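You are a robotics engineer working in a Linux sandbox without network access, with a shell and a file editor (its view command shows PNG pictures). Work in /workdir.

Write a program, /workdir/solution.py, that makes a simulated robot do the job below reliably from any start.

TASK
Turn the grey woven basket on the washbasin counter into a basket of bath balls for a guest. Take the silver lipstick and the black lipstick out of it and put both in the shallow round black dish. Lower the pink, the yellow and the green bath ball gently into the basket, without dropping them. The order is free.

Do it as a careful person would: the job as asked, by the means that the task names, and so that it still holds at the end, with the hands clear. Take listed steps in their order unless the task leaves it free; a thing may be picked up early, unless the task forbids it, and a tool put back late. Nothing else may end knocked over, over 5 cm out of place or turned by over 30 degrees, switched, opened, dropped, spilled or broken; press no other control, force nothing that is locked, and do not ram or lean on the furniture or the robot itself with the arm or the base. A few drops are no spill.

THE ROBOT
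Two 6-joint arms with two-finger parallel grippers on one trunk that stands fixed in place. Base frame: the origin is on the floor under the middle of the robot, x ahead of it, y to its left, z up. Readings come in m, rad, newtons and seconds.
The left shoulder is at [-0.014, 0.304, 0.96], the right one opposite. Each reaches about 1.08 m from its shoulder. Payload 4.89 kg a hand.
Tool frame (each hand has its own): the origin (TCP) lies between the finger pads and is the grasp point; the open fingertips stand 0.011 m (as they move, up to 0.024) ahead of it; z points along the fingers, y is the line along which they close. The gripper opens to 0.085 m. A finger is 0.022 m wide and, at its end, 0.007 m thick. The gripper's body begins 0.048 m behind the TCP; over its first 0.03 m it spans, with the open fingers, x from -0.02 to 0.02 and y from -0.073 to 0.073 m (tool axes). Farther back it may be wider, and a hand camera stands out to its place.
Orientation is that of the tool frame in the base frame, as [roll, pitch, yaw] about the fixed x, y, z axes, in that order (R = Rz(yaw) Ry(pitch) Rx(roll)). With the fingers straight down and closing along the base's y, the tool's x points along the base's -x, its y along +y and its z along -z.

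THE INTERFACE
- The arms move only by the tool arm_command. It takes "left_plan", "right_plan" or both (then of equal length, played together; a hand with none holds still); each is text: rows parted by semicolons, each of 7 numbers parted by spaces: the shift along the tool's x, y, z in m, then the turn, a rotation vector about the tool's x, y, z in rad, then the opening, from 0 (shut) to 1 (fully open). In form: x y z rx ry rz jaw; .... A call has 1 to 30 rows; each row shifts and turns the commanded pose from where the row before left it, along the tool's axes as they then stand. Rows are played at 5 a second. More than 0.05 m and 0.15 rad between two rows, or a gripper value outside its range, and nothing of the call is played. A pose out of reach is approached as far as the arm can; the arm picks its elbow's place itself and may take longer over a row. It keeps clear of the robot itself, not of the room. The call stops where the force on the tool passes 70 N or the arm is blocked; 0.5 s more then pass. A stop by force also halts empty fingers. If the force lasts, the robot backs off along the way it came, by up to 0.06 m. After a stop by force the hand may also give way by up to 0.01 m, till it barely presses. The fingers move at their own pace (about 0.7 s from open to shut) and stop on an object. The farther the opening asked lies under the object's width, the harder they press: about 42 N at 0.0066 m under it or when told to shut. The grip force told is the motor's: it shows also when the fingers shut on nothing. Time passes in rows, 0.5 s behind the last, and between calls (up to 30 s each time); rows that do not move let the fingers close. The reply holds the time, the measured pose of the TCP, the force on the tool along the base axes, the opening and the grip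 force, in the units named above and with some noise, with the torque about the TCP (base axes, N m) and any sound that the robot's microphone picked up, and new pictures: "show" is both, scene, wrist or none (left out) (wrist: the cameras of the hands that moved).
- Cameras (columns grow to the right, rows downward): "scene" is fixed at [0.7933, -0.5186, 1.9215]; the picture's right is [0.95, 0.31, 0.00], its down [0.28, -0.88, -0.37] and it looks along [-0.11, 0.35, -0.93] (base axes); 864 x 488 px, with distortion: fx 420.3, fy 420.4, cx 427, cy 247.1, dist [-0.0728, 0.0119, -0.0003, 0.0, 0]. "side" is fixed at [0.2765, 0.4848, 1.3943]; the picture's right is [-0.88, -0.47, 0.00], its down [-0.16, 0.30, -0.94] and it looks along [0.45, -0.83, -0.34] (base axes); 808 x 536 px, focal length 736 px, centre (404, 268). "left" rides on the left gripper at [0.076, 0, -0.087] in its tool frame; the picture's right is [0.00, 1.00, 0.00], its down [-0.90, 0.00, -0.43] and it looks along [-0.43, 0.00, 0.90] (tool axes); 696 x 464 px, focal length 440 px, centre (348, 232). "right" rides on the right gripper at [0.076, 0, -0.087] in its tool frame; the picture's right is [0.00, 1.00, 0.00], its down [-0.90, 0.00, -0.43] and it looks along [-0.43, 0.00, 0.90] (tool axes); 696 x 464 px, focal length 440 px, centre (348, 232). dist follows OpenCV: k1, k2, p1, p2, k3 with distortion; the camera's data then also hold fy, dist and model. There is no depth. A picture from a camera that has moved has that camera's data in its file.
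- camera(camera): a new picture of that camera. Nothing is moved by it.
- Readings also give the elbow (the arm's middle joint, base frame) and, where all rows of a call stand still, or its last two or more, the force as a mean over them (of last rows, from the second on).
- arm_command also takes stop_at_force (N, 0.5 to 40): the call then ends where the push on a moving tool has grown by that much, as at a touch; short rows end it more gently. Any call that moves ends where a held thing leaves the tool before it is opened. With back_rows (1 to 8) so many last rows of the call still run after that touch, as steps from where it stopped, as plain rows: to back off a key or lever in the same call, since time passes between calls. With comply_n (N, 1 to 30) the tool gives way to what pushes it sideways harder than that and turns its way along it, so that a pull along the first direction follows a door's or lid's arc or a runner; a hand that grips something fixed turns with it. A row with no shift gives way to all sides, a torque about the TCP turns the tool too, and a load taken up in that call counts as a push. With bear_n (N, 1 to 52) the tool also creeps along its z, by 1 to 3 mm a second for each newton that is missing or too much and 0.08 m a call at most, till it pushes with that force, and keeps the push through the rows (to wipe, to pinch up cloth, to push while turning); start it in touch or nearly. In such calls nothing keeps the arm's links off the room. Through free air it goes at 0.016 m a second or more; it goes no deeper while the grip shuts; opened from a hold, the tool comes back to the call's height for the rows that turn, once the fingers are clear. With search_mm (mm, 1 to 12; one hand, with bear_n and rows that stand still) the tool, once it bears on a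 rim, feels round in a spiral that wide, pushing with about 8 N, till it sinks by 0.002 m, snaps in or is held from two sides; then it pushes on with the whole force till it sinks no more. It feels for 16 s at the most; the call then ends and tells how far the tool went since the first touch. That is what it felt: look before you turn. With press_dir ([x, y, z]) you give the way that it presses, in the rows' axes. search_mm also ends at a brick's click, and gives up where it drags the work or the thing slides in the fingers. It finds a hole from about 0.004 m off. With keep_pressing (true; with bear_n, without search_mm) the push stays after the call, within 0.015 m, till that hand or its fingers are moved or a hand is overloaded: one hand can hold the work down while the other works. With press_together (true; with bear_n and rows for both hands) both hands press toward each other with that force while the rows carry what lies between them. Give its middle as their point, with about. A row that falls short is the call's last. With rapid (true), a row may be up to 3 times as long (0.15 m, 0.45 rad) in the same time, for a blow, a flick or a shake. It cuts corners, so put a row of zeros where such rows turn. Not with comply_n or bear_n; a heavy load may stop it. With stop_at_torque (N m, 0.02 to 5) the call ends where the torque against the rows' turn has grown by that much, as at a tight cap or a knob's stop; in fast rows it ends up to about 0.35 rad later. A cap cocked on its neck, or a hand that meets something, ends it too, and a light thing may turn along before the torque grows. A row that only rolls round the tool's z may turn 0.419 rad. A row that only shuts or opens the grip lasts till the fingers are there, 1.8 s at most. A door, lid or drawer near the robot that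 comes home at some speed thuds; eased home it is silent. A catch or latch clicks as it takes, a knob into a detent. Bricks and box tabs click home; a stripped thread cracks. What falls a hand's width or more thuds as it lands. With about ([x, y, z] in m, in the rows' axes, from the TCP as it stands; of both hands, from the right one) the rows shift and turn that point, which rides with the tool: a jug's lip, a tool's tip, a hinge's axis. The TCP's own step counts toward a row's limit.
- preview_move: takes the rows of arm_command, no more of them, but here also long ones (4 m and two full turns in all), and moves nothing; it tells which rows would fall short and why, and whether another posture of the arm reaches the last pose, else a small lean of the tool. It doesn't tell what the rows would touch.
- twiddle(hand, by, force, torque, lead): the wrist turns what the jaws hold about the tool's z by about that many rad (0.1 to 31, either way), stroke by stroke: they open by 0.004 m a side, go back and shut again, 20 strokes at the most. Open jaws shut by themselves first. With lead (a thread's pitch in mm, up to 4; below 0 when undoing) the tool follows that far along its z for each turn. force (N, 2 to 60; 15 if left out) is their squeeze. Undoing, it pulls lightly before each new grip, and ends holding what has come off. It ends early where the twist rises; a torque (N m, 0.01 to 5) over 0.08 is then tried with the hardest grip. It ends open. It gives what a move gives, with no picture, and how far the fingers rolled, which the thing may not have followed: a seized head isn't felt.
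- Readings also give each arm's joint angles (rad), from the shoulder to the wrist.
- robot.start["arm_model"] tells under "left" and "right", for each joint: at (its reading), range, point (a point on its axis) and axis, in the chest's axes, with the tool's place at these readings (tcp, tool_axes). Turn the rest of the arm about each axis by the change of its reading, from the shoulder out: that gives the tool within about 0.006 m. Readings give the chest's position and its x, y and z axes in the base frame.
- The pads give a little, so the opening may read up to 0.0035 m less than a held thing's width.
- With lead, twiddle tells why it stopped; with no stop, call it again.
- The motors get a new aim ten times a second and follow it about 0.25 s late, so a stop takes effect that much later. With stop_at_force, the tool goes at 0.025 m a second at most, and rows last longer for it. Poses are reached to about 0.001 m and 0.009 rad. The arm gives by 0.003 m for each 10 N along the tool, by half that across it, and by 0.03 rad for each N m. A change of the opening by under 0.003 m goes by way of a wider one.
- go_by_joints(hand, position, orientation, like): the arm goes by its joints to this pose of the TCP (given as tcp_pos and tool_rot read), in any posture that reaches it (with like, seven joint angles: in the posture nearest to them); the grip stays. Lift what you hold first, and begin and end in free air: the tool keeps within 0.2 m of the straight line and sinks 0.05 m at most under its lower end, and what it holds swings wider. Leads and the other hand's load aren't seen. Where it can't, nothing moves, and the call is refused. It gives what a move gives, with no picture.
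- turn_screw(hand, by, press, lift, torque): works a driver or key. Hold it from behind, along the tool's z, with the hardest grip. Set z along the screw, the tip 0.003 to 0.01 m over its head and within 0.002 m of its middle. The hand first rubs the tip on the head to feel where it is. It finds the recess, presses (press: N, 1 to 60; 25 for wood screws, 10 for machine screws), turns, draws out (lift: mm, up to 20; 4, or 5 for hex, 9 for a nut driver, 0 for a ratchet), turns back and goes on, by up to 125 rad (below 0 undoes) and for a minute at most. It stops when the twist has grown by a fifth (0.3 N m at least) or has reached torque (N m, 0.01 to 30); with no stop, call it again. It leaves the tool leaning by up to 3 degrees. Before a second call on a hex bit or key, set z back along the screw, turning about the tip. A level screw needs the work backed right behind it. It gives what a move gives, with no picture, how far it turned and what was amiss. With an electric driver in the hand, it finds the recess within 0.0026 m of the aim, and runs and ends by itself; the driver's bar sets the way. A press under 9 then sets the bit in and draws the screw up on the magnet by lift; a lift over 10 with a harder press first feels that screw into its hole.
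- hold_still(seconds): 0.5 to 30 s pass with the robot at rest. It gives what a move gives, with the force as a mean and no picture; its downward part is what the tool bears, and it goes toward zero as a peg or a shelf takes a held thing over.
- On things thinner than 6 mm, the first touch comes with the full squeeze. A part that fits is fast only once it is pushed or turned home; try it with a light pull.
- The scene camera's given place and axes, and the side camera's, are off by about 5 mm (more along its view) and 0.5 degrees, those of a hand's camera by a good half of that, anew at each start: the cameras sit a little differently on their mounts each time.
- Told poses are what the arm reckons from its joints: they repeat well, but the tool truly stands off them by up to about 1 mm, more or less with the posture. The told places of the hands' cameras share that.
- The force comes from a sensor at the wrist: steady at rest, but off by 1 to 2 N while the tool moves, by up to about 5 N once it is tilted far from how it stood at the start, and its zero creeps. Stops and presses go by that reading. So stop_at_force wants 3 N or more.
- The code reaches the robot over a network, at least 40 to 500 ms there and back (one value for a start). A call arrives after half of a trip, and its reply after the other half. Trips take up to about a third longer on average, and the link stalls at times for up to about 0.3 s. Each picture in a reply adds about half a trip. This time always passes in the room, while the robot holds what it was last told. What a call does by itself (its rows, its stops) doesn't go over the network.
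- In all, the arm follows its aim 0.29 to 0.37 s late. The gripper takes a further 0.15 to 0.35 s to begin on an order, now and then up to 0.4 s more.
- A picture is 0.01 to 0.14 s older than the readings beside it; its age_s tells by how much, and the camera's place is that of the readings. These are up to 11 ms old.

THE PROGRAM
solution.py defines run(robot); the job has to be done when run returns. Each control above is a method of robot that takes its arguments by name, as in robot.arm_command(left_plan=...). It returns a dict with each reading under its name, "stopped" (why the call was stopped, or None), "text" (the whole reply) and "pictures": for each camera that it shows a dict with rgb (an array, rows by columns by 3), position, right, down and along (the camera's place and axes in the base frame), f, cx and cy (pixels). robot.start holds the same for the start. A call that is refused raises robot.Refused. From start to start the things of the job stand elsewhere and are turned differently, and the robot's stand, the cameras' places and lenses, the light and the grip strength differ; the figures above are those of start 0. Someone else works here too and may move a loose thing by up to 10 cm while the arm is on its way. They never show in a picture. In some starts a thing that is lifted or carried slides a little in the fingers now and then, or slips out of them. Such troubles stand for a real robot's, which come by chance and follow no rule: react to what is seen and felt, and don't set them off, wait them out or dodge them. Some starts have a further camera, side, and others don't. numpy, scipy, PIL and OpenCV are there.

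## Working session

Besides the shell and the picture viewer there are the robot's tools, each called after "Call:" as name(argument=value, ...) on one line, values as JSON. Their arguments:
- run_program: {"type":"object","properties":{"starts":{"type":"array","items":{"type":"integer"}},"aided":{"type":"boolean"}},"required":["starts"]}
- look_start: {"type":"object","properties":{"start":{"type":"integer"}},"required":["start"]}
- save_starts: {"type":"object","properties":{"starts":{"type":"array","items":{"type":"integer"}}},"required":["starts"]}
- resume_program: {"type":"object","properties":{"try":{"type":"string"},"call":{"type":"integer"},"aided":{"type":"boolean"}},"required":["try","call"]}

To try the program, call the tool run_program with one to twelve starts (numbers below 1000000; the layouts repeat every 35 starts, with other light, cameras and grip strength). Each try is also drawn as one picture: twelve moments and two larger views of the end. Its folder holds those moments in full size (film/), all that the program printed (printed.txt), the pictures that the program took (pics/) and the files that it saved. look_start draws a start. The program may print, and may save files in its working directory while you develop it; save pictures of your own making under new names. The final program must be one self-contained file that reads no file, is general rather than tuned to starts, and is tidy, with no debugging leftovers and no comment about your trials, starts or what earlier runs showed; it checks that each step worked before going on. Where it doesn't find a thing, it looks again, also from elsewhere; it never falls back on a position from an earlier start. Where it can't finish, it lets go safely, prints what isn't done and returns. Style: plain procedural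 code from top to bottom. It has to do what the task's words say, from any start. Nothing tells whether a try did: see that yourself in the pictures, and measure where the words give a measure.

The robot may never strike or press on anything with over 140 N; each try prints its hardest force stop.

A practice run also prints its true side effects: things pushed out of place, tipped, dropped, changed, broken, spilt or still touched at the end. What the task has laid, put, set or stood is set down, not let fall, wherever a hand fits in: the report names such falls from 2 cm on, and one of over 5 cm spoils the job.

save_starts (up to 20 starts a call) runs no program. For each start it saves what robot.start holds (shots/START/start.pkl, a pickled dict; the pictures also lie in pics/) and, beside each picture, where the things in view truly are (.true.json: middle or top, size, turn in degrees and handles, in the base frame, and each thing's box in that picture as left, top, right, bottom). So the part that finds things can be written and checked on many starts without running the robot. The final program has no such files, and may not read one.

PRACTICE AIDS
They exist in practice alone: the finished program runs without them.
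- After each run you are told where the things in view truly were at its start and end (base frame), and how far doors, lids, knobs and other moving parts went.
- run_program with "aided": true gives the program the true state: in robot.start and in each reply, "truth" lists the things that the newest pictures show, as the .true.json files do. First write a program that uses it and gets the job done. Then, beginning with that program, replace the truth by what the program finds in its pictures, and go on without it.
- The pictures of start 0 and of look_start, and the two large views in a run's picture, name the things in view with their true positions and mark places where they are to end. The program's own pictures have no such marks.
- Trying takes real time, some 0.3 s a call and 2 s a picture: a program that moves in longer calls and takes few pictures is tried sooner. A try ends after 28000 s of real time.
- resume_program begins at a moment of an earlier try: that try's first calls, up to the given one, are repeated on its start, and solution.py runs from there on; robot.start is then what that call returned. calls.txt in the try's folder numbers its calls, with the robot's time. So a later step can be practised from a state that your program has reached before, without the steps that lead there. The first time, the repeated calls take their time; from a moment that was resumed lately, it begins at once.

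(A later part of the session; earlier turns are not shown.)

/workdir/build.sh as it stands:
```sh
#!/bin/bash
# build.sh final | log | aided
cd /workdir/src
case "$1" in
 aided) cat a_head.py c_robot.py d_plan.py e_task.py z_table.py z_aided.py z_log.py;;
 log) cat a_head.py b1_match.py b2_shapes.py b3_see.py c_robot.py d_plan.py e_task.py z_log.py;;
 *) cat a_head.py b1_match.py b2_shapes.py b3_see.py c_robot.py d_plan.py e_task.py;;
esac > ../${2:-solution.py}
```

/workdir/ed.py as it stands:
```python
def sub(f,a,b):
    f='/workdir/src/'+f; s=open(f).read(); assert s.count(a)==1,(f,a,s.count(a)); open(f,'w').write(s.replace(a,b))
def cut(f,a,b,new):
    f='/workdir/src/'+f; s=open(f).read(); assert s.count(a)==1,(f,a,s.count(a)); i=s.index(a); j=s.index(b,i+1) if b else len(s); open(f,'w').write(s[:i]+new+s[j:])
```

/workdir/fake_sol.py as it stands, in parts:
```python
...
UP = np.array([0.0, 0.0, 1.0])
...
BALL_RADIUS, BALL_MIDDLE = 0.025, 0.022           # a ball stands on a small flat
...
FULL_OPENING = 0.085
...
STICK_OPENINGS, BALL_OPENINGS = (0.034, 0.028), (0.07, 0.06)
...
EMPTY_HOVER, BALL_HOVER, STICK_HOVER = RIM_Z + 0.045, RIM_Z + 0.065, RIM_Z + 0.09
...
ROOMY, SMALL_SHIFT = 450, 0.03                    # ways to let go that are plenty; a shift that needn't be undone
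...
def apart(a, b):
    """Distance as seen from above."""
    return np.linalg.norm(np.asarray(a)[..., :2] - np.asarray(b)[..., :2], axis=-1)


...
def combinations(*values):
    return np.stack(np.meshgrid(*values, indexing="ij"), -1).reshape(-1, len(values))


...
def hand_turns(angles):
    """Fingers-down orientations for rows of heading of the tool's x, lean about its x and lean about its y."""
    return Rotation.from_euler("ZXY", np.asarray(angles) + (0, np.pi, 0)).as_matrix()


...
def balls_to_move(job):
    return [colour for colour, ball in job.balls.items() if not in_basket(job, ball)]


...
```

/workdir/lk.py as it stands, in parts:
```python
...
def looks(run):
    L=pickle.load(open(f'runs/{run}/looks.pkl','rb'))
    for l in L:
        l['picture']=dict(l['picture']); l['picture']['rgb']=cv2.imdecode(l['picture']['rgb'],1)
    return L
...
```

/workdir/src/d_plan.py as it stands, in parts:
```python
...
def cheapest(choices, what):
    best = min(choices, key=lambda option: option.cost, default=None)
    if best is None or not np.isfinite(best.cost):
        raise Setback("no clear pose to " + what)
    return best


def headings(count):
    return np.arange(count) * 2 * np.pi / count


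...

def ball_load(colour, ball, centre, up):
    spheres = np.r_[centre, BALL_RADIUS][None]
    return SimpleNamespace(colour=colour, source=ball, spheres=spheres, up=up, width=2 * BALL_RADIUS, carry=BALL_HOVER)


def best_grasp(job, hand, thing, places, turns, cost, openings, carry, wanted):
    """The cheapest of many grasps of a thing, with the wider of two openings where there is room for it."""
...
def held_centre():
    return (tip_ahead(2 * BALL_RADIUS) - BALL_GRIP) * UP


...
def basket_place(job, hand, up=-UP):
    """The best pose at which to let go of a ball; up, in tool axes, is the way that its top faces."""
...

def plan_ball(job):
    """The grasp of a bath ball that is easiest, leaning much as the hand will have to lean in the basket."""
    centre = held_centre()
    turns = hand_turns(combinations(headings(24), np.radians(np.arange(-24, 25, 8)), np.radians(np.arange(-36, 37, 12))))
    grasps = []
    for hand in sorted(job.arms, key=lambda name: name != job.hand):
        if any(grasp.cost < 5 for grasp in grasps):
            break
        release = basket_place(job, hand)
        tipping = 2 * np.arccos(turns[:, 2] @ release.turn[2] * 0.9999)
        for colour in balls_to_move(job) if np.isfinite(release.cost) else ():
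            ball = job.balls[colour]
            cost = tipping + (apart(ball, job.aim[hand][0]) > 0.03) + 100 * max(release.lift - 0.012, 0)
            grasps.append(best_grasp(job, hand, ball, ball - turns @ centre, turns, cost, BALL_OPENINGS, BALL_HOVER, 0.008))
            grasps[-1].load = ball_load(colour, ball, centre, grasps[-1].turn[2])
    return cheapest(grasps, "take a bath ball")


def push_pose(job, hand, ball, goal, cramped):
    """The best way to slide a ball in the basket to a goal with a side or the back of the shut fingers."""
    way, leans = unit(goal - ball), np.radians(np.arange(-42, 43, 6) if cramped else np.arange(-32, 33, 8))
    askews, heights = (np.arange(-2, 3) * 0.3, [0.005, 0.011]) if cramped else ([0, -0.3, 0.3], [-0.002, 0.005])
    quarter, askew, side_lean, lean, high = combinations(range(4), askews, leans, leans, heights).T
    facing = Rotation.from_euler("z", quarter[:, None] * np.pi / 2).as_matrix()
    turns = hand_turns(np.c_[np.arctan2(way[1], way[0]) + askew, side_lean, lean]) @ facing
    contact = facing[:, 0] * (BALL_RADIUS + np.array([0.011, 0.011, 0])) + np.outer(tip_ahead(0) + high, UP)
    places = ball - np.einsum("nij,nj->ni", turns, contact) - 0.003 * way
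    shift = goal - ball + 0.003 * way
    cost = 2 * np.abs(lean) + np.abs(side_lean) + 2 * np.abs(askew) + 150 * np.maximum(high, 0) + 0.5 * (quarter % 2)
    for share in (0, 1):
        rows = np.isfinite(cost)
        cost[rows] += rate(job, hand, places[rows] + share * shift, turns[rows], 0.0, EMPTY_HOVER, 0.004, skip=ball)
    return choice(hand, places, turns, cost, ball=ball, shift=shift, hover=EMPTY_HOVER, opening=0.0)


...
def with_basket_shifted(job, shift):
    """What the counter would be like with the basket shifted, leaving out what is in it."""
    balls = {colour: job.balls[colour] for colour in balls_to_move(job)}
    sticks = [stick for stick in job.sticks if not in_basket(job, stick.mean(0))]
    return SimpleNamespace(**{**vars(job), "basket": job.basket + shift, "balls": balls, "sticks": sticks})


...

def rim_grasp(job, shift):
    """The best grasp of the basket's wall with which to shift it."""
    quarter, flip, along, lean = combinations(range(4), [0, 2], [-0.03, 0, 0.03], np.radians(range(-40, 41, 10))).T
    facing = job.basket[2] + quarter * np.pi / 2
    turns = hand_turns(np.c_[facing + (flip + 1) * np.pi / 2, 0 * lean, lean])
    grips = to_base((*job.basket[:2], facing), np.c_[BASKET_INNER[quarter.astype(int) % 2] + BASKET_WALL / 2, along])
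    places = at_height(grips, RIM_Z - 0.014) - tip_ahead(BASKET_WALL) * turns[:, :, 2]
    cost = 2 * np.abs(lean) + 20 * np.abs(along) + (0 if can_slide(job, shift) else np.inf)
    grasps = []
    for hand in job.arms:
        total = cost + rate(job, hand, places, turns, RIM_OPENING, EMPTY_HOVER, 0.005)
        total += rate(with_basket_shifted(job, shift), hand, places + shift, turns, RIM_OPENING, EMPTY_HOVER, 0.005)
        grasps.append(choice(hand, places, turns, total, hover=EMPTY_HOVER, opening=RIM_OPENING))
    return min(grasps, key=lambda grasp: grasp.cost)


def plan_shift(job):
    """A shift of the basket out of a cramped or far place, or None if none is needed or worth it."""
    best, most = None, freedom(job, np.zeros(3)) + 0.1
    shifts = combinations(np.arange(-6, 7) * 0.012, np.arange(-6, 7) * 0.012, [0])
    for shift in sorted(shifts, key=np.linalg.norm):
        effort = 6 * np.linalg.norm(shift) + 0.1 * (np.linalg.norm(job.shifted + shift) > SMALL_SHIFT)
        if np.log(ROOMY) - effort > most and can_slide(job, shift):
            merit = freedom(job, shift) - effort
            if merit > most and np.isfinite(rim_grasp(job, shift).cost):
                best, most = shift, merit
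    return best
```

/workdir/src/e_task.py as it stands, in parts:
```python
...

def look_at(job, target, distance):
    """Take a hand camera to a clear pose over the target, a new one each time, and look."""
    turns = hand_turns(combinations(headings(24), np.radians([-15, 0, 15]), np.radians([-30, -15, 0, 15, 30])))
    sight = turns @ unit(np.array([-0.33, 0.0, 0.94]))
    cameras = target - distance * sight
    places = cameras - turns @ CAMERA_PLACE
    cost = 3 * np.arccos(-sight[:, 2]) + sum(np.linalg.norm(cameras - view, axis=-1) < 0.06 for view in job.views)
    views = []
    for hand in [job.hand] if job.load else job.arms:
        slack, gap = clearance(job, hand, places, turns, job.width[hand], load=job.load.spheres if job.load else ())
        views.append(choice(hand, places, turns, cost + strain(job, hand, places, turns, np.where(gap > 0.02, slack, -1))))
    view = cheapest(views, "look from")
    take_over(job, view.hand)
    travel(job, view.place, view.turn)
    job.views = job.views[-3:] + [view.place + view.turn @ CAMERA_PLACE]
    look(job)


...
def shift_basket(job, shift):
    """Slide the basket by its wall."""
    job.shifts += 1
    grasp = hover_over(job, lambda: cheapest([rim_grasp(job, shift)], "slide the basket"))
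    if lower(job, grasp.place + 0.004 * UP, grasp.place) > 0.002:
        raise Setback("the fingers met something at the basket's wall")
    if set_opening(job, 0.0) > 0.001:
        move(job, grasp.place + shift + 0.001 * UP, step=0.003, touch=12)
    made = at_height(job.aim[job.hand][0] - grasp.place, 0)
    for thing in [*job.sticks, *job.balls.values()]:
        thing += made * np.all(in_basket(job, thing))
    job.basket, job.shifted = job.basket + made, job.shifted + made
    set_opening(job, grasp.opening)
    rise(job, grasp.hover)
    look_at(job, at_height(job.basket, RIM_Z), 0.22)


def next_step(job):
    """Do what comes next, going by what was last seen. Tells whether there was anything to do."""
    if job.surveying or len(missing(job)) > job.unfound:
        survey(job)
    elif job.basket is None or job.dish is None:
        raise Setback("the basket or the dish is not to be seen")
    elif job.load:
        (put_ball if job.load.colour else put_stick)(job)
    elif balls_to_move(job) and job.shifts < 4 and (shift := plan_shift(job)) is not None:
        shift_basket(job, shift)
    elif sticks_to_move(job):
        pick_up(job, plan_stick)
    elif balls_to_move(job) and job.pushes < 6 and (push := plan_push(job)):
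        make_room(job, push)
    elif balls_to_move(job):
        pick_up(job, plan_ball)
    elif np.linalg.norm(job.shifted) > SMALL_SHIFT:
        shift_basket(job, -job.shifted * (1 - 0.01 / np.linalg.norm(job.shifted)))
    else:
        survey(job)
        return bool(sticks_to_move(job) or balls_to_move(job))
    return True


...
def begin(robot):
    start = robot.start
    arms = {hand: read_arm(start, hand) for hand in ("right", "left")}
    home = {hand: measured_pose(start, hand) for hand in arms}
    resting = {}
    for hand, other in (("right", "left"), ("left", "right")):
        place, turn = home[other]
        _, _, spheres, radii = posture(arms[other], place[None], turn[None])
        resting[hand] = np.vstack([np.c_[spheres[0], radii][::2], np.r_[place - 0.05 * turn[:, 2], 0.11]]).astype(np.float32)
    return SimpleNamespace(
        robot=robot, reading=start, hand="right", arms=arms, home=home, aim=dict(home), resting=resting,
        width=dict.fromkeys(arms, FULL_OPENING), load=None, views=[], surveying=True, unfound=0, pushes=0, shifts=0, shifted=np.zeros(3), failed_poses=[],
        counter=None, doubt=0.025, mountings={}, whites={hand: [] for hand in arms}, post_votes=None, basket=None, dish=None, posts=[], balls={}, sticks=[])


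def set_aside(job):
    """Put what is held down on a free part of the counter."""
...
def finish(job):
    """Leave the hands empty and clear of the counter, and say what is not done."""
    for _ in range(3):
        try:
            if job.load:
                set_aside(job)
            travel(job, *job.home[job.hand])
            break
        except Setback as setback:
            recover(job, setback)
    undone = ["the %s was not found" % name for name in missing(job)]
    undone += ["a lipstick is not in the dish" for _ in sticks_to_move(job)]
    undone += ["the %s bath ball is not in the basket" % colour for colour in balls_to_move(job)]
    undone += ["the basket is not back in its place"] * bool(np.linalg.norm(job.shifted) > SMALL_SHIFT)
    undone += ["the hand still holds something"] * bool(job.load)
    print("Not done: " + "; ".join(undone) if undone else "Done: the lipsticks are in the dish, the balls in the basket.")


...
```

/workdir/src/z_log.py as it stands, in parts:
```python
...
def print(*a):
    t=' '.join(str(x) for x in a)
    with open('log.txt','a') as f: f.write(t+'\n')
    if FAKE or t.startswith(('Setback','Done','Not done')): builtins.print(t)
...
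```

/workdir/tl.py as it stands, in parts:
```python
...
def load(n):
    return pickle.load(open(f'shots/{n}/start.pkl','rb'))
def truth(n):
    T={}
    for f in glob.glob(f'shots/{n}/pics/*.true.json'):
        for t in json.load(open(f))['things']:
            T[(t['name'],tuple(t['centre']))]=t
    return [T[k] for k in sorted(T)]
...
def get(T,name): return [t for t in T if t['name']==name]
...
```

```bash
cd /workdir && cat ed.py && cat > /tmp/e1.py <<'EOF'
from ed import *
cut('d_plan.py','def plan_ball(job):','def push_pose(', '''def ball_grasp(job, hand, ball, up=None):
    """The best grasp of a bath ball, with the way up near the given one in tool axes; leans far only if it must."""
    for count, step, most in ((24, 12, 36), (48, 6, 60)):
        side_leans, leans = np.arange(-24, 25, min(step, 8)), np.arange(-most, most + 1, step)
        turns = hand_turns(combinations(headings(count), np.radians(side_leans), np.radians(leans)))
        tipping = 2 * np.arccos(turns[:, 2] @ (-UP if up is None else up) * 0.9999)
        grasp = best_grasp(job, hand, ball, ball - turns @ held_centre(), turns, tipping, BALL_OPENINGS, BALL_HOVER, 0.008)
        if np.isfinite(grasp.cost):
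            break
    return grasp


def plan_ball(job):
    """The grasp of a bath ball that is easiest, leaning much as the hand will have to lean in the basket."""
    grasps = []
    for hand in sorted(job.arms, key=lambda name: name != job.hand):
        if any(grasp.cost < 5 for grasp in grasps):
            break
        release = basket_place(job, hand)
        for colour in balls_to_move(job) if np.isfinite(release.cost) else ():
            grasp = ball_grasp(job, hand, job.balls[colour], release.turn[2])
            grasp.cost += (apart(grasp.place, job.aim[hand][0]) > 0.04) + 100 * max(release.lift - 0.012, 0)
            grasp.load = ball_load(colour, job.balls[colour], grasp.turn[2])
            grasps.append(grasp)
    return cheapest(grasps, "take a bath ball")


''')
sub('d_plan.py','''def ball_load(colour, ball, centre, up):
    spheres = np.r_[centre, BALL_RADIUS][None]''','''def ball_load(colour, ball, up):
    spheres = np.r_[held_centre(), BALL_RADIUS][None]''')
sub('d_plan.py','''def rim_grasp(job, shift):''','''def balls_in_reach(job):
    """How many of the balls that are still to be moved can be grasped."""
    return sum(any(np.isfinite(ball_grasp(job, hand, job.balls[colour]).cost) for hand in job.arms)
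               for colour in balls_to_move(job))


def rim_grasp(job, shift):''')
sub('d_plan.py','''            if merit > most and np.isfinite(rim_grasp(job, shift).cost):
                best, most = shift, merit''','''            if (merit > most and np.isfinite(rim_grasp(job, shift).cost)
                    and balls_in_reach(with_basket_shifted(job, shift)) >= balls_in_reach(job)):
                best, most = shift, merit''')
EOF
PYTHONPATH=. python /tmp/e1.py && ./build.sh aided fake_sol.py && (timeout 550 python fake.py 28 > /tmp/o1.txt & timeout 550 python fake.py 2 5 > /tmp/o2.txt; wait; cat /tmp/o1.txt /tmp/o2.txt; grep -v '^#\|saw' /tmp/fake_28.txt | cut -c1-130 | head -70)
```

```text
def sub(f,a,b):
    f='/workdir/src/'+f; s=open(f).read(); assert s.count(a)==1,(f,a,s.count(a)); open(f,'w').write(s.replace(a,b))
def cut(f,a,b,new):
    f='/workdir/src/'+f; s=open(f).read(); assert s.count(a)==1,(f,a,s.count(a)); i=s.index(a); j=s.index(b,i+1) if b else len(s); open(f,'w').write(s[:i]+new+s[j:])
28 cpu 51 sim 288 {'right', 'left'} falls [0, 0, 0, 18, 20, 11] ['no clear pose to slide the basket', 'no clear pose to slide the basket', 'no clear pose to slide the basket'] Not done: the basket is not back in its place
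2 cpu 13 sim 167 {'right'} falls [0, 0, 0, 7, 11] [] Done: the lipsticks are in the dish, the balls in the basket.
5 cpu 12 sim 161 {'right'} falls [0, 0, 0, 7, 10] [] Done: the lipsticks are in the dish, the balls in the basket.
layout 28
== survey
    basket [  0.8     0.26  -90.007] balls in []
    freedom 4 shift [-0.024 -0.012] -> 10 5s
== shift_basket 
    basket [  0.8     0.26  -90.007] balls in []
    basket [  0.776   0.248 -90.007] balls in []
    freedom 10  2s
== pick_up plan_stick
    plan_stick left [0.7931 0.2317 0.9313] lean 32 cost 7.27   1.1s
    basket [  0.776   0.248 -90.007] balls in []
    plan_stick left [0.7931 0.2317 0.9313] lean 32 cost 5.67   1.1s
== put_stick
    stick in hand [16.1 -0.  42.2] expected [16.2  0.  42.2]
    basket [  0.776   0.248 -90.007] balls in []
    stick in hand [16.2 -0.  42.1] expected [16.2  0.  42.2]
    basket [  0.776   0.248 -90.007] balls in []
    basket [  0.776   0.248 -90.007] balls in []
    freedom 10  2s
== pick_up plan_stick
    plan_stick left [0.756  0.2048 0.9342] lean 18 cost 10.33   0.6s
    basket [  0.776   0.248 -90.007] balls in []
    plan_stick left [0.756  0.2048 0.9342] lean 18 cost 9.37   0.6s
== put_stick
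    stick in hand [13.4  0.  45.3] expected [13.4 -0.  45.3]
    basket [  0.776   0.248 -90.007] balls in []
    stick in hand [13.4  0.  45.3] expected [13.4 -0.  45.3]
    basket [  0.776   0.248 -90.007] balls in []
    basket [  0.776   0.248 -90.007] balls in []
    freedom 10  2s
== pick_up plan_stick
    plan_stick left [0.776  0.222  0.9313] lean 38 cost 5.05   0.7s
    basket [  0.776   0.248 -90.007] balls in []
    plan_stick left [0.776  0.222  0.9313] lean 38 cost 4.65   0.7s
== put_stick
    stick in hand [18.8 -0.  40.3] expected [18.8 -0.  40.3]
    basket [  0.776   0.248 -90.007] balls in []
    stick in hand [18.8 -0.  40.3] expected [18.8 -0.  40.3]
    basket [  0.776   0.248 -90.007] balls in []
    basket [  0.776   0.248 -90.007] balls in []
    freedom 10  2s
== pick_up plan_ball
    basket_place left [0.779  0.2649 0.9101] lean 27 cost 12.56 lift 18.8  0.1s
    plan_ball left [0.682  0.1818 0.8875] lean 25 cost 2.26   0.4s
    basket [  0.776   0.248 -90.007] balls in []
    basket_place left [0.779  0.2649 0.9101] lean 27 cost 12.61 lift 18.8  0.1s
    plan_ball left [0.682  0.1818 0.8875] lean 25 cost 0.82   0.4s
== put_ball
    basket_place left [0.779  0.2649 0.9101] lean 27 cost 11.82 lift 18.8  0.1s
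    ball in hand [-0.  -0.1 17.1]
    basket [  0.776   0.248 -90.007] balls in []
    basket_place left [0.779  0.2649 0.9101] lean 27 cost 11.37 lift 18.8  0.1s
    basket [  0.776   0.248 -90.007] balls in [[-24.0, 6.0, np.float64(0.876)]]
    freedom 10 shift [-0.012  0.   ] -> 18 3s
== shift_basket 
    basket [  0.776   0.248 -90.007] balls in [[-24.0, 6.0, np.float64(0.876)]]
    basket [  0.764   0.248 -90.007] balls in [[-24.0, 6.0, np.float64(0.876)]]
    freedom 18  2s
    plan_push left [0.7756 0.2836 0.9254] lean 36 cost 33.49   1.0s
== make_room 
    basket [  0.764   0.248 -90.007] balls in [[-24.0, 6.0, np.float64(0.876)]]
    plan_push left [0.7756 0.2836 0.9254] lean 36 cost 32.62   1.0s
    basket [  0.764   0.248 -90.007] balls in [[34.0, -24.0, np.float64(0.876)]]
    freedom 18  2s
== pick_up plan_ball
    basket_place left [0.7589 0.2676 0.9122] lean 30 cost 37.28 lift 21.2  0.1s
    plan_ball left [0.6588 0.2755 0.8858] lean 37 cost 2.97   0.2s
    basket [  0.764   0.248 -90.007] balls in [[34.0, -24.0, np.float64(0.876)]]
    basket_place left [0.7589 0.2676 0.9122] lean 30 cost 37.31 lift 21.2  0.1s
    plan_ball left [0.6588 0.2755 0.8858] lean 37 cost 1.54   0.2s
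```

```bash
cd /workdir && grep -v '^#\|saw\|basket \[\|in hand' /tmp/fake_28.txt | cut -c1-110 | sed -n '33,70p'; ls shots/28/pics; python - <<'EOF'
import tl, numpy as np
for t in tl.truth(28):
    if t['name'] in ('bath fizzer','lipstick','ring dish','woven basket'): print(t['name'], np.round(t['centre'],3), t.get('yaw'))
EOF
```

```text
== make_room 
    plan_push left [0.7756 0.2836 0.9254] lean 36 cost 32.62   1.0s
    freedom 18  2s
== pick_up plan_ball
    basket_place left [0.7589 0.2676 0.9122] lean 30 cost 37.28 lift 21.2  0.1s
    plan_ball left [0.6588 0.2755 0.8858] lean 37 cost 2.97   0.2s
    basket_place left [0.7589 0.2676 0.9122] lean 30 cost 37.31 lift 21.2  0.1s
    plan_ball left [0.6588 0.2755 0.8858] lean 37 cost 1.54   0.2s
== put_ball
    basket_place left [0.7589 0.2676 0.9122] lean 30 cost 36.81 lift 21.2  0.1s
    basket_place left [0.7589 0.2676 0.9122] lean 30 cost 36.35 lift 21.2  0.1s
    freedom 18 shift [-0.072 -0.024] -> 227 7s
== shift_basket 
    freedom 227 shift [-0.036 -0.024] -> 401 8s
== shift_basket 
    plan_push right [0.6844 0.2107 0.902 ] lean 18 cost 5.89   0.5s
== make_room 
    plan_push right [0.6844 0.2107 0.902 ] lean 18 cost 5.01   0.5s
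== pick_up plan_ball
    basket_place right [0.678  0.2125 0.9048] lean 12 cost 4.86 lift 12.0  0.1s
    basket_place left [0.678  0.2125 0.9048] lean 12 cost 6.02 lift 12.0  0.1s
    plan_ball right [0.6347 0.3538 0.8858] lean 37 cost 5.72   0.6s
    basket_place right [0.678  0.2125 0.9048] lean 12 cost 4.93 lift 12.0  0.1s
    plan_ball right [0.6347 0.3538 0.8858] lean 37 cost 3.96   0.1s
== put_ball
    basket_place right [0.678  0.2125 0.9048] lean 12 cost 5.76 lift 12.0  0.1s
    basket_place right [0.678  0.2125 0.9048] lean 12 cost 5.25 lift 12.0  0.1s
== shift_basket 
== recover 
Setback: no clear pose to slide the basket
== survey
== shift_basket 
== recover 
Setback: no clear pose to slide the basket
== survey
== shift_basket 
== recover 
Setback: no clear pose to slide the basket
000_left.json
000_left.png
000_left.true.json
000_right.json
000_right.png
000_right.true.json
000_scene.json
000_scene.png
000_scene.true.json
000_side.json
000_side.png
000_side.true.json
bath fizzer [0.634 0.364 0.874] -73.0
bath fizzer [0.668 0.28  0.874] -80.0
bath fizzer [0.689 0.184 0.874] -16.0
lipstick [0.78  0.218 0.887] -80.0
lipstick [0.824 0.248 0.887] -80.0
ring dish [0.96  0.241 0.912] -90.0
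woven basket [0.8   0.26  0.894] -90.0
```

Call:
look_start(start=28)

```text
clock: 0.0
left_tcp_pos: [0.4308, 0.358, 1.2945]
left_tool_rot: [3.141, 0.002, 3.14]
left_contact_force: [0.0, 0.0, 0.0]
left_wrist_torque: [0.0, 0.0, 0.0]
left_opening: 0.0851
left_grasp_force: 0.0
left_joint angles: [-0.199, -0.25, 0.0, 1.388, 1.14, 1.571, -0.201]
left_elbow: [-0.041, 0.392, 1.372]
right_tcp_pos: [0.3877, -0.0221, 1.1997]
right_tool_rot: [3.14, 0.0, 3.142]
right_contact_force: [0.0, 0.0, 0.0]
right_wrist_torque: [0.0, 0.0, 0.0]
right_opening: 0.0851
right_grasp_force: 0.1
right_joint angles: [0.62, 0.023, 0.0, 1.403, 1.426, 1.571, 0.62]
right_elbow: [0.064, -0.4088, 1.3851]
chest position: [-0.0001, -0.0001, 0.96]
chest axes: [[1.0, 0.0, 0.0], [0.0, 1.0, 0.0], [0.0, 0.0, 1.0]]
pictures: runs/012_start28/pics/000_scene.png, runs/012_start28/pics/000_right.png, runs/012_start28/pics/000_left.png, runs/012_start28/pics/000_side.png
```

View /workdir/runs/012_start28/pics/000_scene.png

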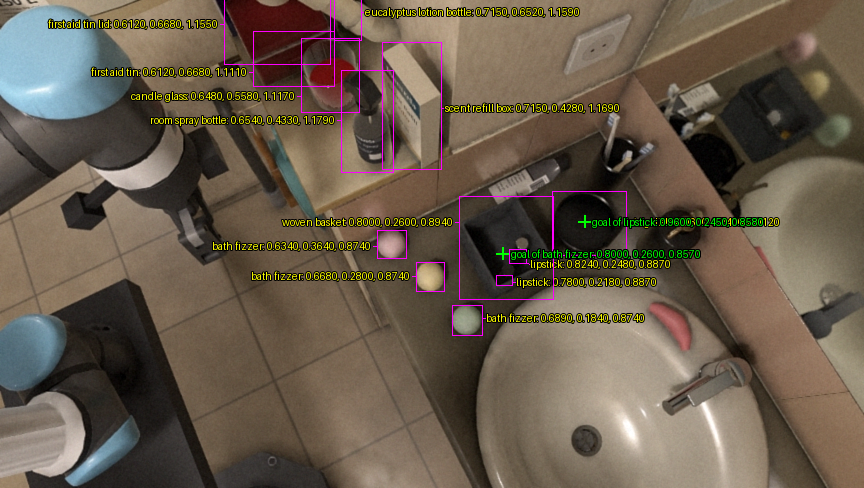

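```bash
cd /workdir && cat > /tmp/e1.py <<'EOF'
from ed import *
sub('d_plan.py','''np.linalg.norm(job.shifted + shift) > SMALL_SHIFT''','''np.linalg.norm(sum(job.shifts, shift)) > SMALL_SHIFT''')
sub('e_task.py','''    """Slide the basket by its wall."""
    job.shifts += 1
''','''    """Slide the basket by its wall. The shifts are noted, so that they can be undone one by one."""
    job.slides += 1
''')
sub('e_task.py','''    job.basket, job.shifted = job.basket + made, job.shifted + made
''','''    job.basket = job.basket + made
    if job.shifts and np.linalg.norm(job.shifts[-1] + made) < 0.008:
        job.shifts.pop()
    else:
        job.shifts.append(made)
''')
sub('e_task.py','''balls_to_move(job) and job.shifts < 4 and''','''balls_to_move(job) and job.slides < 4 and''')
sub('e_task.py','''    elif np.linalg.norm(job.shifted) > SMALL_SHIFT:
        shift_basket(job, -job.shifted * (1 - 0.01 / np.linalg.norm(job.shifted)))
''','''    elif basket_displaced(job) and job.slides < 10:
        shift_basket(job, -job.shifts[-1])
''')
sub('e_task.py','''def look_at(job''','''def basket_displaced(job):
    return job.basket is not None and np.linalg.norm(sum(job.shifts)) > SMALL_SHIFT


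def look_at(job''')
sub('e_task.py','''    for _ in range(3):
        try:
            if job.load:
                set_aside(job)
            travel''','''    for attempt in range(4):
        try:
            if job.load:
                set_aside(job)
            while attempt < 2 and basket_displaced(job) and job.slides < 10:
                shift_basket(job, -job.shifts[-1])
            travel''')
sub('e_task.py','''bool(np.linalg.norm(job.shifted) > SMALL_SHIFT)''','''bool(basket_displaced(job))''')
sub('e_task.py','''        width=dict.fromkeys(arms, FULL_OPENING), load=None, views=[], surveying=True, unfound=0, pushes=0, shifts=0, shifted=np.zeros(3), failed_poses=[],
        counter=None, doubt=0.025, mountings={}, whites={hand: [] for hand in arms}, post_votes=None, basket=None, dish=None, posts=[], balls={}, sticks=[])''',
'''        width=dict.fromkeys(arms, FULL_OPENING), load=None, failed_poses=[], pushes=0, slides=0, shifts=[],
        mountings={}, whites={hand: [] for hand in arms}, views=[], surveying=True, unfound=0,
        counter=None, doubt=0.025, basket=None, dish=None, posts=[], post_votes=None, balls={}, sticks=[])''')
EOF
PYTHONPATH=. python /tmp/e1.py && ./build.sh aided fake_sol.py && (timeout 550 python fake.py 28 > /tmp/o1.txt & timeout 550 python fake.py 4 33 > /tmp/o2.txt; wait; cat /tmp/o1.txt /tmp/o2.txt); ./build.sh log
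```

```text
28 cpu 46 sim 313 {'right', 'left'} falls [0, 0, 0, 18, 20, 11] [] Done: the lipsticks are in the dish, the balls in the basket.
4 cpu 17 sim 196 {'right'} falls [0, 0, 0, 7, 10] [] Done: the lipsticks are in the dish, the balls in the basket.
33 cpu 16 sim 245 {'right'} falls [0, 0, 0, 0, 6, 5] [] Done: the lipsticks are in the dish, the balls in the basket.
```

Call:
run_program(starts=[3,4,33,28], aided=true)

```text
start 3: the program ran to its end; ended at 324 s after 163 calls; force stops 0; side effects: none; picture: runs/013_start3/film.png
truly, at the start (base frame, m): lipstick middle [0.824, 0.048, 0.887], turned -80.0 degrees; ring dish middle [0.96, 0.041, 0.912], turned -90.0 degrees; lipstick middle [0.78, 0.018, 0.887], turned -80.0 degrees; bath fizzer middle [0.676, 0.064, 0.874], turned -130.0 degrees; woven basket middle [0.8, 0.06, 0.894], turned -90.0 degrees; bath fizzer middle [0.592, 0.08, 0.874], turned -103.0 degrees; bath fizzer middle [0.638, -0.011, 0.874], turned -5.0 degrees; spray trigger middle [0.645, 0.258, 1.238], turned to -0.0 degrees (shut 0.0, open 22.0); room spray bottle middle [0.654, 0.233, 1.179], turned -160.0 degrees; candle glass middle [0.648, 0.358, 1.117], turned -90.0 degrees; scent refill box middle [0.715, 0.228, 1.169], turned -84.0 degrees; first aid tin lid middle [0.612, 0.468, 1.155], turned to -0.0 degrees (shut 0.0, open 100.0); first aid tin middle [0.612, 0.468, 1.111], turned -90.0 degrees; lipstick cap middle [0.78, 0.018, 0.904], turned -80.0 degrees
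truly, at the end (base frame, m): lipstick middle [0.941, 0.043, 0.888], turned -56.0 degrees; ring dish middle [0.96, 0.041, 0.912], turned -90.0 degrees; lipstick middle [0.964, 0.062, 0.888], turned -51.0 degrees; bath fizzer middle [0.755, 0.065, 0.878], turned -97.0 degrees; woven basket middle [0.771, 0.042, 0.894], turned -90.0 degrees; bath fizzer middle [0.797, 0.029, 0.878], turned -130.0 degrees; bath fizzer middle [0.749, 0.01, 0.878], turned 2.0 degrees; spray trigger middle [0.645, 0.258, 1.238], turned to -0.0 degrees (shut 0.0, open 22.0); room spray bottle middle [0.654, 0.233, 1.179], turned -160.0 degrees; candle glass middle [0.648, 0.358, 1.117], turned -90.0 degrees; scent refill box middle [0.715, 0.228, 1.169], turned -84.0 degrees; first aid tin lid middle [0.612, 0.468, 1.155], turned to -0.0 degrees (shut 0.0, open 100.0); first aid tin middle [0.612, 0.468, 1.111], turned -90.0 degrees
truly, parts that move: spray trigger turns from 0 (shut) to 22 (open) degrees: -0 at the start, -0 to -0 on the way, -0 at the end; first aid tin lid turns from 0 (shut) to 100 (open) degrees: -0 at the start, -0 to -0 on the way, -0 at the end; soap dispenser pump slides from 0 (shut) to 14 (open) mm: -0 at the start, -0 to -0 on the way, -0 at the end
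Setback: the things are not where they were
Done: the lipsticks are in the dish, the balls in the basket.

start 4: the program ran to its end; ended at 326 s after 157 calls; force stops 0; side effects: none; picture: runs/013_start4/film.png
truly, at the start (base frame, m): lipstick middle [0.811, -0.245, 0.887], turned 150.0 degrees; ring dish middle [0.92, -0.437, 0.912], turned -135.0 degrees; lipstick middle [0.816, -0.192, 0.887], turned 150.0 degrees; bath fizzer middle [0.759, -0.111, 0.874], turned 97.0 degrees; woven basket middle [0.836, -0.235, 0.894], turned 140.0 degrees; bath fizzer middle [0.727, -0.185, 0.874], turned -45.0 degrees; bath fizzer middle [0.67, -0.235, 0.874], turned -51.0 degrees
truly, at the end (base frame, m): lipstick middle [0.911, -0.421, 0.888], turned 78.0 degrees; ring dish middle [0.92, -0.437, 0.912], turned -135.0 degrees; lipstick middle [0.943, -0.439, 0.888], turned -2.0 degrees; bath fizzer middle [0.809, -0.241, 0.887], turned 105.0 degrees; woven basket middle [0.831, -0.236, 0.894], turned 142.0 degrees; bath fizzer middle [0.86, -0.239, 0.878], turned -77.0 degrees; bath fizzer middle [0.819, -0.195, 0.878], turned -17.0 degrees
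truly, parts that move: spray trigger turns from 0 (shut) to 22 (open) degrees: -0 at the start, -0 to -0 on the way, -0 at the end; soap dispenser pump slides from 0 (shut) to 14 (open) mm: -0 at the start, -0 to -0 on the way, -0 at the end; first aid tin lid turns from 0 (shut) to 100 (open) degrees: -0 at the start, -0 to -0 on the way, -0 at the end
Done: the lipsticks are in the dish, the balls in the basket.

start 33: the program ran to its end; ended at 438 s after 209 calls; force stops 0; side effects: none; picture: runs/013_start33/film.png
truly, at the start (base frame, m): lipstick middle [0.864, 0.023, 0.887], turned 27.0 degrees; ring dish middle [1.01, -0.009, 0.912], turned -90.0 degrees; lipstick middle [0.906, -0.01, 0.887], turned 27.0 degrees; bath fizzer middle [0.667, 0.116, 0.874], turned 58.0 degrees; woven basket middle [0.86, -0.003, 0.894], turned 17.0 degrees; bath fizzer middle [0.669, 0.029, 0.874], turned -9.0 degrees; bath fizzer middle [0.677, -0.041, 0.874], turned 88.0 degrees; first aid tin middle [0.662, 0.418, 1.111], turned -90.0 degrees; candle glass middle [0.698, 0.308, 1.117], turned -90.0 degrees; first aid tin lid middle [0.662, 0.418, 1.155], turned to -0.0 degrees (shut 0.0, open 100.0); room spray bottle middle [0.704, 0.183, 1.179], turned -160.0 degrees; spray trigger middle [0.695, 0.208, 1.238], turned to -0.0 degrees (shut 0.0, open 22.0); toothpaste box middle [0.684, 0.514, 1.13], turned -87.0 degrees; green purge knob middle [0.639, 0.406, 1.352], turned to 0.0 degrees (shut 0.0, open 90.0); eucalyptus lotion bottle middle [0.765, 0.402, 1.159], turned -70.0 degrees; scent refill box middle [0.765, 0.178, 1.169], turned -84.0 degrees
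truly, at the end (base frame, m): lipstick middle [0.976, 0.002, 0.888], turned -34.0 degrees; ring dish middle [0.991, 0.014, 0.912], turned -91.0 degrees; lipstick middle [1.013, 0.013, 0.888], turned -74.0 degrees; bath fizzer middle [0.872, 0.012, 0.878], turned 106.0 degrees; woven basket middle [0.851, -0.007, 0.894], turned 19.0 degrees; bath fizzer middle [0.815, 0.007, 0.878], turned -57.0 degrees; bath fizzer middle [0.828, -0.042, 0.878], turned 91.0 degrees; first aid tin middle [0.662, 0.418, 1.111], turned -90.0 degrees; candle glass middle [0.698, 0.308, 1.117], turned -90.0 degrees; first aid tin lid middle [0.662, 0.418, 1.155], turned to -0.0 degrees (shut 0.0, open 100.0); room spray bottle middle [0.704, 0.183, 1.179], turned -160.0 degrees; spray trigger middle [0.695, 0.208, 1.238], turned to -0.0 degrees (shut 0.0, open 22.0); toothpaste box middle [0.684, 0.514, 1.13], turned -87.0 degrees; green purge knob middle [0.639, 0.406, 1.352], turned to 0.0 degrees (shut 0.0, open 90.0); eucalyptus lotion bottle middle [0.765, 0.402, 1.159], turned -70.0 degrees; scent refill box middle [0.765, 0.178, 1.169], turned -84.0 degrees
truly, parts that move: first aid tin lid turns from 0 (shut) to 100 (open) degrees: -0 at the start, -0 to -0 on the way, -0 at the end; spray trigger turns from 0 (shut) to 22 (open) degrees: -0 at the start, -0 to -0 on the way, -0 at the end; green purge knob turns from 0 (shut) to 90 (open) degrees: 0 at the start, 0 to 0 on the way, 0 at the end; soap dispenser pump slides from 0 (shut) to 14 (open) mm: -0 at the start, -0 to -0 on the way, -0 at the end
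Done: the lipsticks are in the dish, the balls in the basket.

start 28: the program ran to its end; ended at 551 s after 246 calls; force stops 0; side effects: none; picture: runs/013_start28/film.png
truly, at the start (base frame, m): lipstick middle [0.824, 0.248, 0.887], turned -80.0 degrees; ring dish middle [0.96, 0.241, 0.912], turned -90.0 degrees; lipstick middle [0.78, 0.218, 0.887], turned -80.0 degrees; bath fizzer middle [0.634, 0.364, 0.874], turned -73.0 degrees; woven basket middle [0.8, 0.26, 0.894], turned -90.0 degrees; bath fizzer middle [0.668, 0.28, 0.874], turned -80.0 degrees; bath fizzer middle [0.689, 0.184, 0.874], turned -16.0 degrees; spray trigger middle [0.645, 0.458, 1.238], turned to -0.0 degrees (shut 0.0, open 22.0); room spray bottle middle [0.654, 0.433, 1.179], turned -160.0 degrees; scent refill box middle [0.715, 0.428, 1.169], turned -84.0 degrees; candle glass middle [0.648, 0.558, 1.117], turned -90.0 degrees; first aid tin lid middle [0.612, 0.668, 1.155], turned to -0.0 degrees (shut 0.0, open 100.0); first aid tin middle [0.612, 0.668, 1.111], turned -90.0 degrees; eucalyptus lotion bottle middle [0.715, 0.652, 1.159], turned -70.0 degrees
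truly, at the end (base frame, m): lipstick middle [0.944, 0.232, 0.888], turned -80.0 degrees; ring dish middle [0.96, 0.241, 0.912], turned -90.0 degrees; lipstick middle [0.952, 0.258, 0.888], turned -122.0 degrees; bath fizzer middle [0.816, 0.235, 0.878], turned -167.0 degrees; woven basket middle [0.797, 0.247, 0.894], turned -88.0 degrees; bath fizzer middle [0.791, 0.28, 0.878], turned -48.0 degrees; bath fizzer middle [0.773, 0.211, 0.878], turned -38.0 degrees; spray trigger middle [0.645, 0.458, 1.238], turned to -0.0 degrees (shut 0.0, open 22.0); room spray bottle middle [0.654, 0.433, 1.179], turned -160.0 degrees; scent refill box middle [0.715, 0.428, 1.169], turned -84.0 degrees; candle glass middle [0.648, 0.558, 1.117], turned -90.0 degrees; first aid tin lid middle [0.612, 0.668, 1.155], turned to -0.0 degrees (shut 0.0, open 100.0); first aid tin middle [0.612, 0.668, 1.111], turned -90.0 degrees; eucalyptus lotion bottle middle [0.715, 0.652, 1.159], turned -70.0 degrees
truly, parts that move: spray trigger turns from 0 (shut) to 22 (open) degrees: -0 at the start, -0 to -0 on the way, -0 at the end; first aid tin lid turns from 0 (shut) to 100 (open) degrees: -0 at the start, -0 to -0 on the way, -0 at the end; soap dispenser pump slides from 0 (shut) to 14 (open) mm: -0 at the start, -0 to -0 on the way, -0 at the end
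Done: the lipsticks are in the dish, the balls in the basket.
```

```bash
cd /workdir; grep -v '^#' runs/013_start3/log.txt | cut -c1-120 | head -48; echo ------; grep 'saw\|==' runs/013_start33/log.txt | cut -c1-90 | head -30
```

```text
== survey
    saw[1] s 1 di 3 s 0 b 0 bk 1 b 1 b 1 s 0 s 1 posts 12   1.1s
    saw[2] s 1 di 1 s 0 b 0 bk 1 b 1 b 1 s 1 s 0 posts 2   0.3s
    freedom 292 shift [-0.024 -0.012] -> 411 6s
== shift_basket 
    saw[3] s 1 di 1 s 0 b 0 bk 1 b 1 b 1 s 0 s 1 posts 2   0.3s
    saw[4] s 0 di 2 s 1 b 0 bk 1 b 0 b 0 s 1 s 0 posts 2   0.4s
    freedom 411  0s
== pick_up plan_stick
    plan_stick right [0.7932 0.0368 0.9263] lean 32 cost 2.21   1.8s
    saw[5] s 1 di 2 s 0 b 0 bk 1 b 0 b 0 s 1 s 0 posts 6   0.3s
    plan_stick right [0.7934 0.0377 0.9263] lean 32 cost 1.72   2.2s
== put_stick
    saw[6] di 2 s 0 b 0 bk 1 b 0 b 0 posts 2   0.3s
    saw[7] di 5 s 0 b 0 bk 1 b 0 b 0 posts 2   0.4s
    saw[8] s 0 di 4 s 0 b 0 bk 1 b 0 b 0 s 0 posts 2   0.3s
    freedom 410  0s
== pick_up plan_stick
    plan_stick right [0.7562 0.0061 0.9283] lean 0 cost 7.44   1.1s
    saw[9] s 0 di 4 s 1 b 1 bk 1 b 1 b 1 s 1 s 0 posts 2   0.4s
    plan_stick right [0.7548 0.0061 0.9283] lean 0 cost 7.22   1.1s
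== put_stick
    saw[10] s 0 di 3 b 0 bk 2 b 1 b 1 s 0 posts 2   0.4s
    saw[11] s 0 di 3 b 0 bk 1 b 1 b 1 s 0 posts 2   0.4s
    saw[12] s 0 di 3 s 1 b 1 bk 1 b 1 b 0 s 1 s 0 posts 2   0.4s
    freedom 411  0s
== pick_up plan_stick
    plan_stick right [0.7656 0.0471 0.926 ] lean 38 cost 4.57   1.0s
    saw[13] s 2 di 3 s 1 b 1 bk 1 b 1 b 0 s 1 s 2 posts 2   0.3s
    plan_stick right [0.7662 0.0481 0.926 ] lean 38 cost 4.05   1.0s
== put_stick
    saw[14] s 2 di 3 b 1 bk 1 b 1 b 0 s 2 posts 3   0.3s
    saw[15] s 2 di 3 b 1 bk 1 b 1 b 0 posts 2   0.3s
    saw[16] s 1 di 3 s 1 b 1 bk 1 b 1 b 0 s 1 s 1 posts 2   0.3s
    freedom 413  0s
== pick_up plan_ball
    basket_place right [0.7748 0.0478 0.8932] lean 0 cost 0.43 lift 0.0  0.1s
    plan_ball right [ 0.6378 -0.0108  0.8892] lean 0 cost 1.43   0.7s
    saw[17] s 1 di 3 s 1 b 0 bk 1 b 0 b 1 s 1 s 1 posts 2   0.4s
    basket_place right [0.7748 0.0478 0.8932] lean 0 cost 0.44 lift 0.0  0.1s
    plan_ball right [ 0.6374 -0.0108  0.8892] lean 0 cost 0.03   0.7s
== put_ball
    basket_place right [0.7748 0.0478 0.8932] lean 0 cost 0.44 lift 0.0  0.1s
    saw[18] s 1 di 3 s 1 b 1 bk 2 b 0 s 1 s 1 posts 2   0.3s
    basket_place right [0.7747 0.0477 0.8932] lean 0 cost 0.03 lift 0.0  0.1s
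    saw[19] s 1 di 3 s 1 b 1 bk 1 b 0 b 1 s 1 s 1 posts 2   0.4s
    freedom 407  0s
    plan_push right [0.7955 0.0754 0.9099] lean 8 cost 9.89   0.8s
------
== survey
    saw[1] s 2 di 6 s 52 b 2 bk 1 b 2 b 2 s 52 s 2 posts 9 MISSING ['lipstick']  1.2s
    saw[2] s 2 di 5 s 52 b 4 bk 1 b 3 b 2 s 52 s 2 posts 8 MISSING ['lipstick']  0.5s
    saw[3] s 2 di 3 s 52 b 4 bk 1 b 3 b 2 s 52 s 2 posts 20 MISSING ['lipstick']  0.5s
    saw[4] s 2 di 1 s 52 b 4 bk 3 b 3 b 2 s 52 s 2 posts 10 MISSING ['lipstick']  0.4s
    saw[5] s 2 di 1 s 2 b 4 bk 1 b 3 b 2 s 2 s 2 posts 2   0.4s
== shift_basket 
    saw[6] s 1 di 1 s 1 b 4 bk 1 b 3 b 1 s 1 s 1 posts 2   0.4s
    saw[7] s 2 di 1 s 2 b 3 bk 0 b 3 b 1 s 2 s 2 posts 2   0.4s
== pick_up plan_stick
    saw[8] s 1 di 4 s 2 b 2 bk 0 b 2 b 1 s 1 s 2 posts 2   0.4s
== put_stick
    saw[9] di 3 s 2 b 2 bk 0 b 2 b 1 s 2 posts 2   0.3s
    saw[10] di 2 s 2 b 2 bk 0 b 2 b 1 s 2 posts 2   0.3s
    saw[11] s 2 di 2 s 2 b 2 bk 0 b 2 b 1 s 2 s 2 posts 2   0.3s
== pick_up plan_stick
    saw[12] s 1 di 2 s 0 b 2 bk 0 b 2 b 1 s 0 s 1 posts 2   0.3s
== put_stick
    saw[13] s 1 di 2 b 2 bk 2 b 2 b 1 s 1 posts 2   0.3s
    saw[14] s 1 di 2 b 2 bk 1 b 2 b 1 s 1 posts 2   0.3s
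    saw[15] s 1 di 2 s 0 b 2 bk 1 b 2 b 1 s 0 s 1 posts 2   0.3s
== pick_up plan_stick
    saw[16] s 1 di 2 s 1 b 1 bk 1 b 1 b 2 s 1 s 1 posts 2   0.4s
== put_stick
    saw[17] s 1 di 2 b 1 bk 1 b 1 b 2 s 1 posts 2   0.3s
    saw[18] s 1 di 2 b 1 bk 1 b 1 b 2 posts 2   0.3s
    saw[19] s 1 di 2 s 2 b 1 bk 1 b 1 b 2 s 2 s 1 posts 2   0.3s
== pick_up plan_ball
    saw[20] s 2 di 1 s 1 b 1 bk 1 b 2 b 2 s 2 s 1 posts 2   0.4s
== put_ball
```

```bash
cd /workdir && grep -v '^#' runs/013_start3/log.txt | cut -c1-120 | sed -n '49,90p'; python - <<'EOF'
import pickle, numpy as np
L=pickle.load(open('runs/013_start33/looks.pkl','rb'))
prev=None
for i,l in enumerate(L):
    d=[np.round(t['centre'],3).tolist() for t in l['truth'] or [] if 'ring dish' in t.get('name','')]
    if d and d!=prev: print(i,l['call'],d); prev=d
EOF
```

```text
== make_room 
    saw[20] s 1 di 3 s 1 b 1 bk 1 b 0 b 1 s 1 s 1 posts 2   0.3s
    plan_push right [0.796  0.0757 0.9099] lean 8 cost 8.90   0.8s
    saw[21] s 1 di 3 s 1 b 1 bk 1 b 1 b 1 s 1 s 1 posts 2   0.3s
    freedom 435  0s
    plan_push right [0.7779 0.0514 0.8982] lean 0 cost 8.15   1.2s
== make_room 
    saw[22] s 1 di 3 s 1 b 1 bk 0 b 1 b 0 s 1 s 1 posts 2   0.3s
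    plan_push right [0.7806 0.0503 0.8982] lean 0 cost 8.31   1.1s
    saw[23] s 1 di 5 s 1 b 1 bk 1 b 1 b 1 s 1 s 1 posts 2   0.3s
    freedom 439  0s
    plan_push right [0.7754 0.035  0.903 ] lean 8 cost 7.96   1.2s
== make_room 
    saw[24] s 1 di 3 s 1 b 1 bk 1 b 1 b 2 s 1 s 1 posts 2   0.3s
== recover 
Setback: the things are not where they were
== survey
    saw[25] s 1 di 2 s 1 b 1 bk 1 b 1 b 0 s 1 s 1 posts 2   0.3s
    freedom 434  0s
== pick_up plan_ball
    basket_place right [0.7601 0.0569 0.8988] lean 18 cost 8.83 lift 6.5  0.2s
    plan_ball right [0.6753 0.0597 0.8885] lean 16 cost 0.70   0.5s
    saw[26] s 1 di 2 s 1 b 0 bk 1 b 1 b 0 s 1 s 1 posts 2   0.4s
    basket_place right [0.7601 0.0569 0.8988] lean 18 cost 8.72 lift 6.5  0.2s
    plan_ball right [0.6756 0.0594 0.8885] lean 16 cost 0.08   0.5s
== put_ball
    basket_place right [0.7601 0.0569 0.8988] lean 18 cost 8.16 lift 6.5  0.2s
    saw[27] s 1 di 2 s 1 bk 1 b 1 b 1 s 1 s 1 posts 2   0.3s
    basket_place right [0.7592 0.0573 0.8988] lean 18 cost 7.71 lift 6.5  0.2s
    saw[28] s 1 di 2 s 1 b 1 bk 1 b 1 b 0 s 1 s 1 posts 2   0.4s
    freedom 442  0s
== pick_up plan_ball
    basket_place right [0.7894 0.032  0.9077] lean 13 cost 7.16 lift 15.0  0.1s
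    plan_ball right [0.5872 0.0815 0.8886] lean 14 cost 1.79   0.4s
    saw[29] s 1 di 2 s 1 b 1 bk 1 b 1 b 0 s 1 s 1 posts 2   0.4s
    basket_place right [0.7894 0.032  0.9077] lean 13 cost 7.15 lift 15.0  0.1s
    plan_ball right [0.5877 0.0806 0.8886] lean 14 cost 0.38   0.4s
== put_ball
    basket_place right [0.7894 0.032  0.9077] lean 13 cost 6.76 lift 15.0  0.1s
    saw[30] s 1 di 2 s 1 b 1 bk 1 b 0 s 1 s 1 posts 2   0.3s
    basket_place right [0.7905 0.0321 0.9077] lean 13 cost 6.33 lift 15.0  0.1s
    saw[31] s 1 di 2 s 1 b 1 bk 1 b 2 b 1 s 1 s 1 posts 2   0.4s
0 1 [[1.01, -0.009, 0.912]]
3 7 [[0.991, 0.015, 0.912]]
20 84 [[0.991, 0.014, 0.912]]
```

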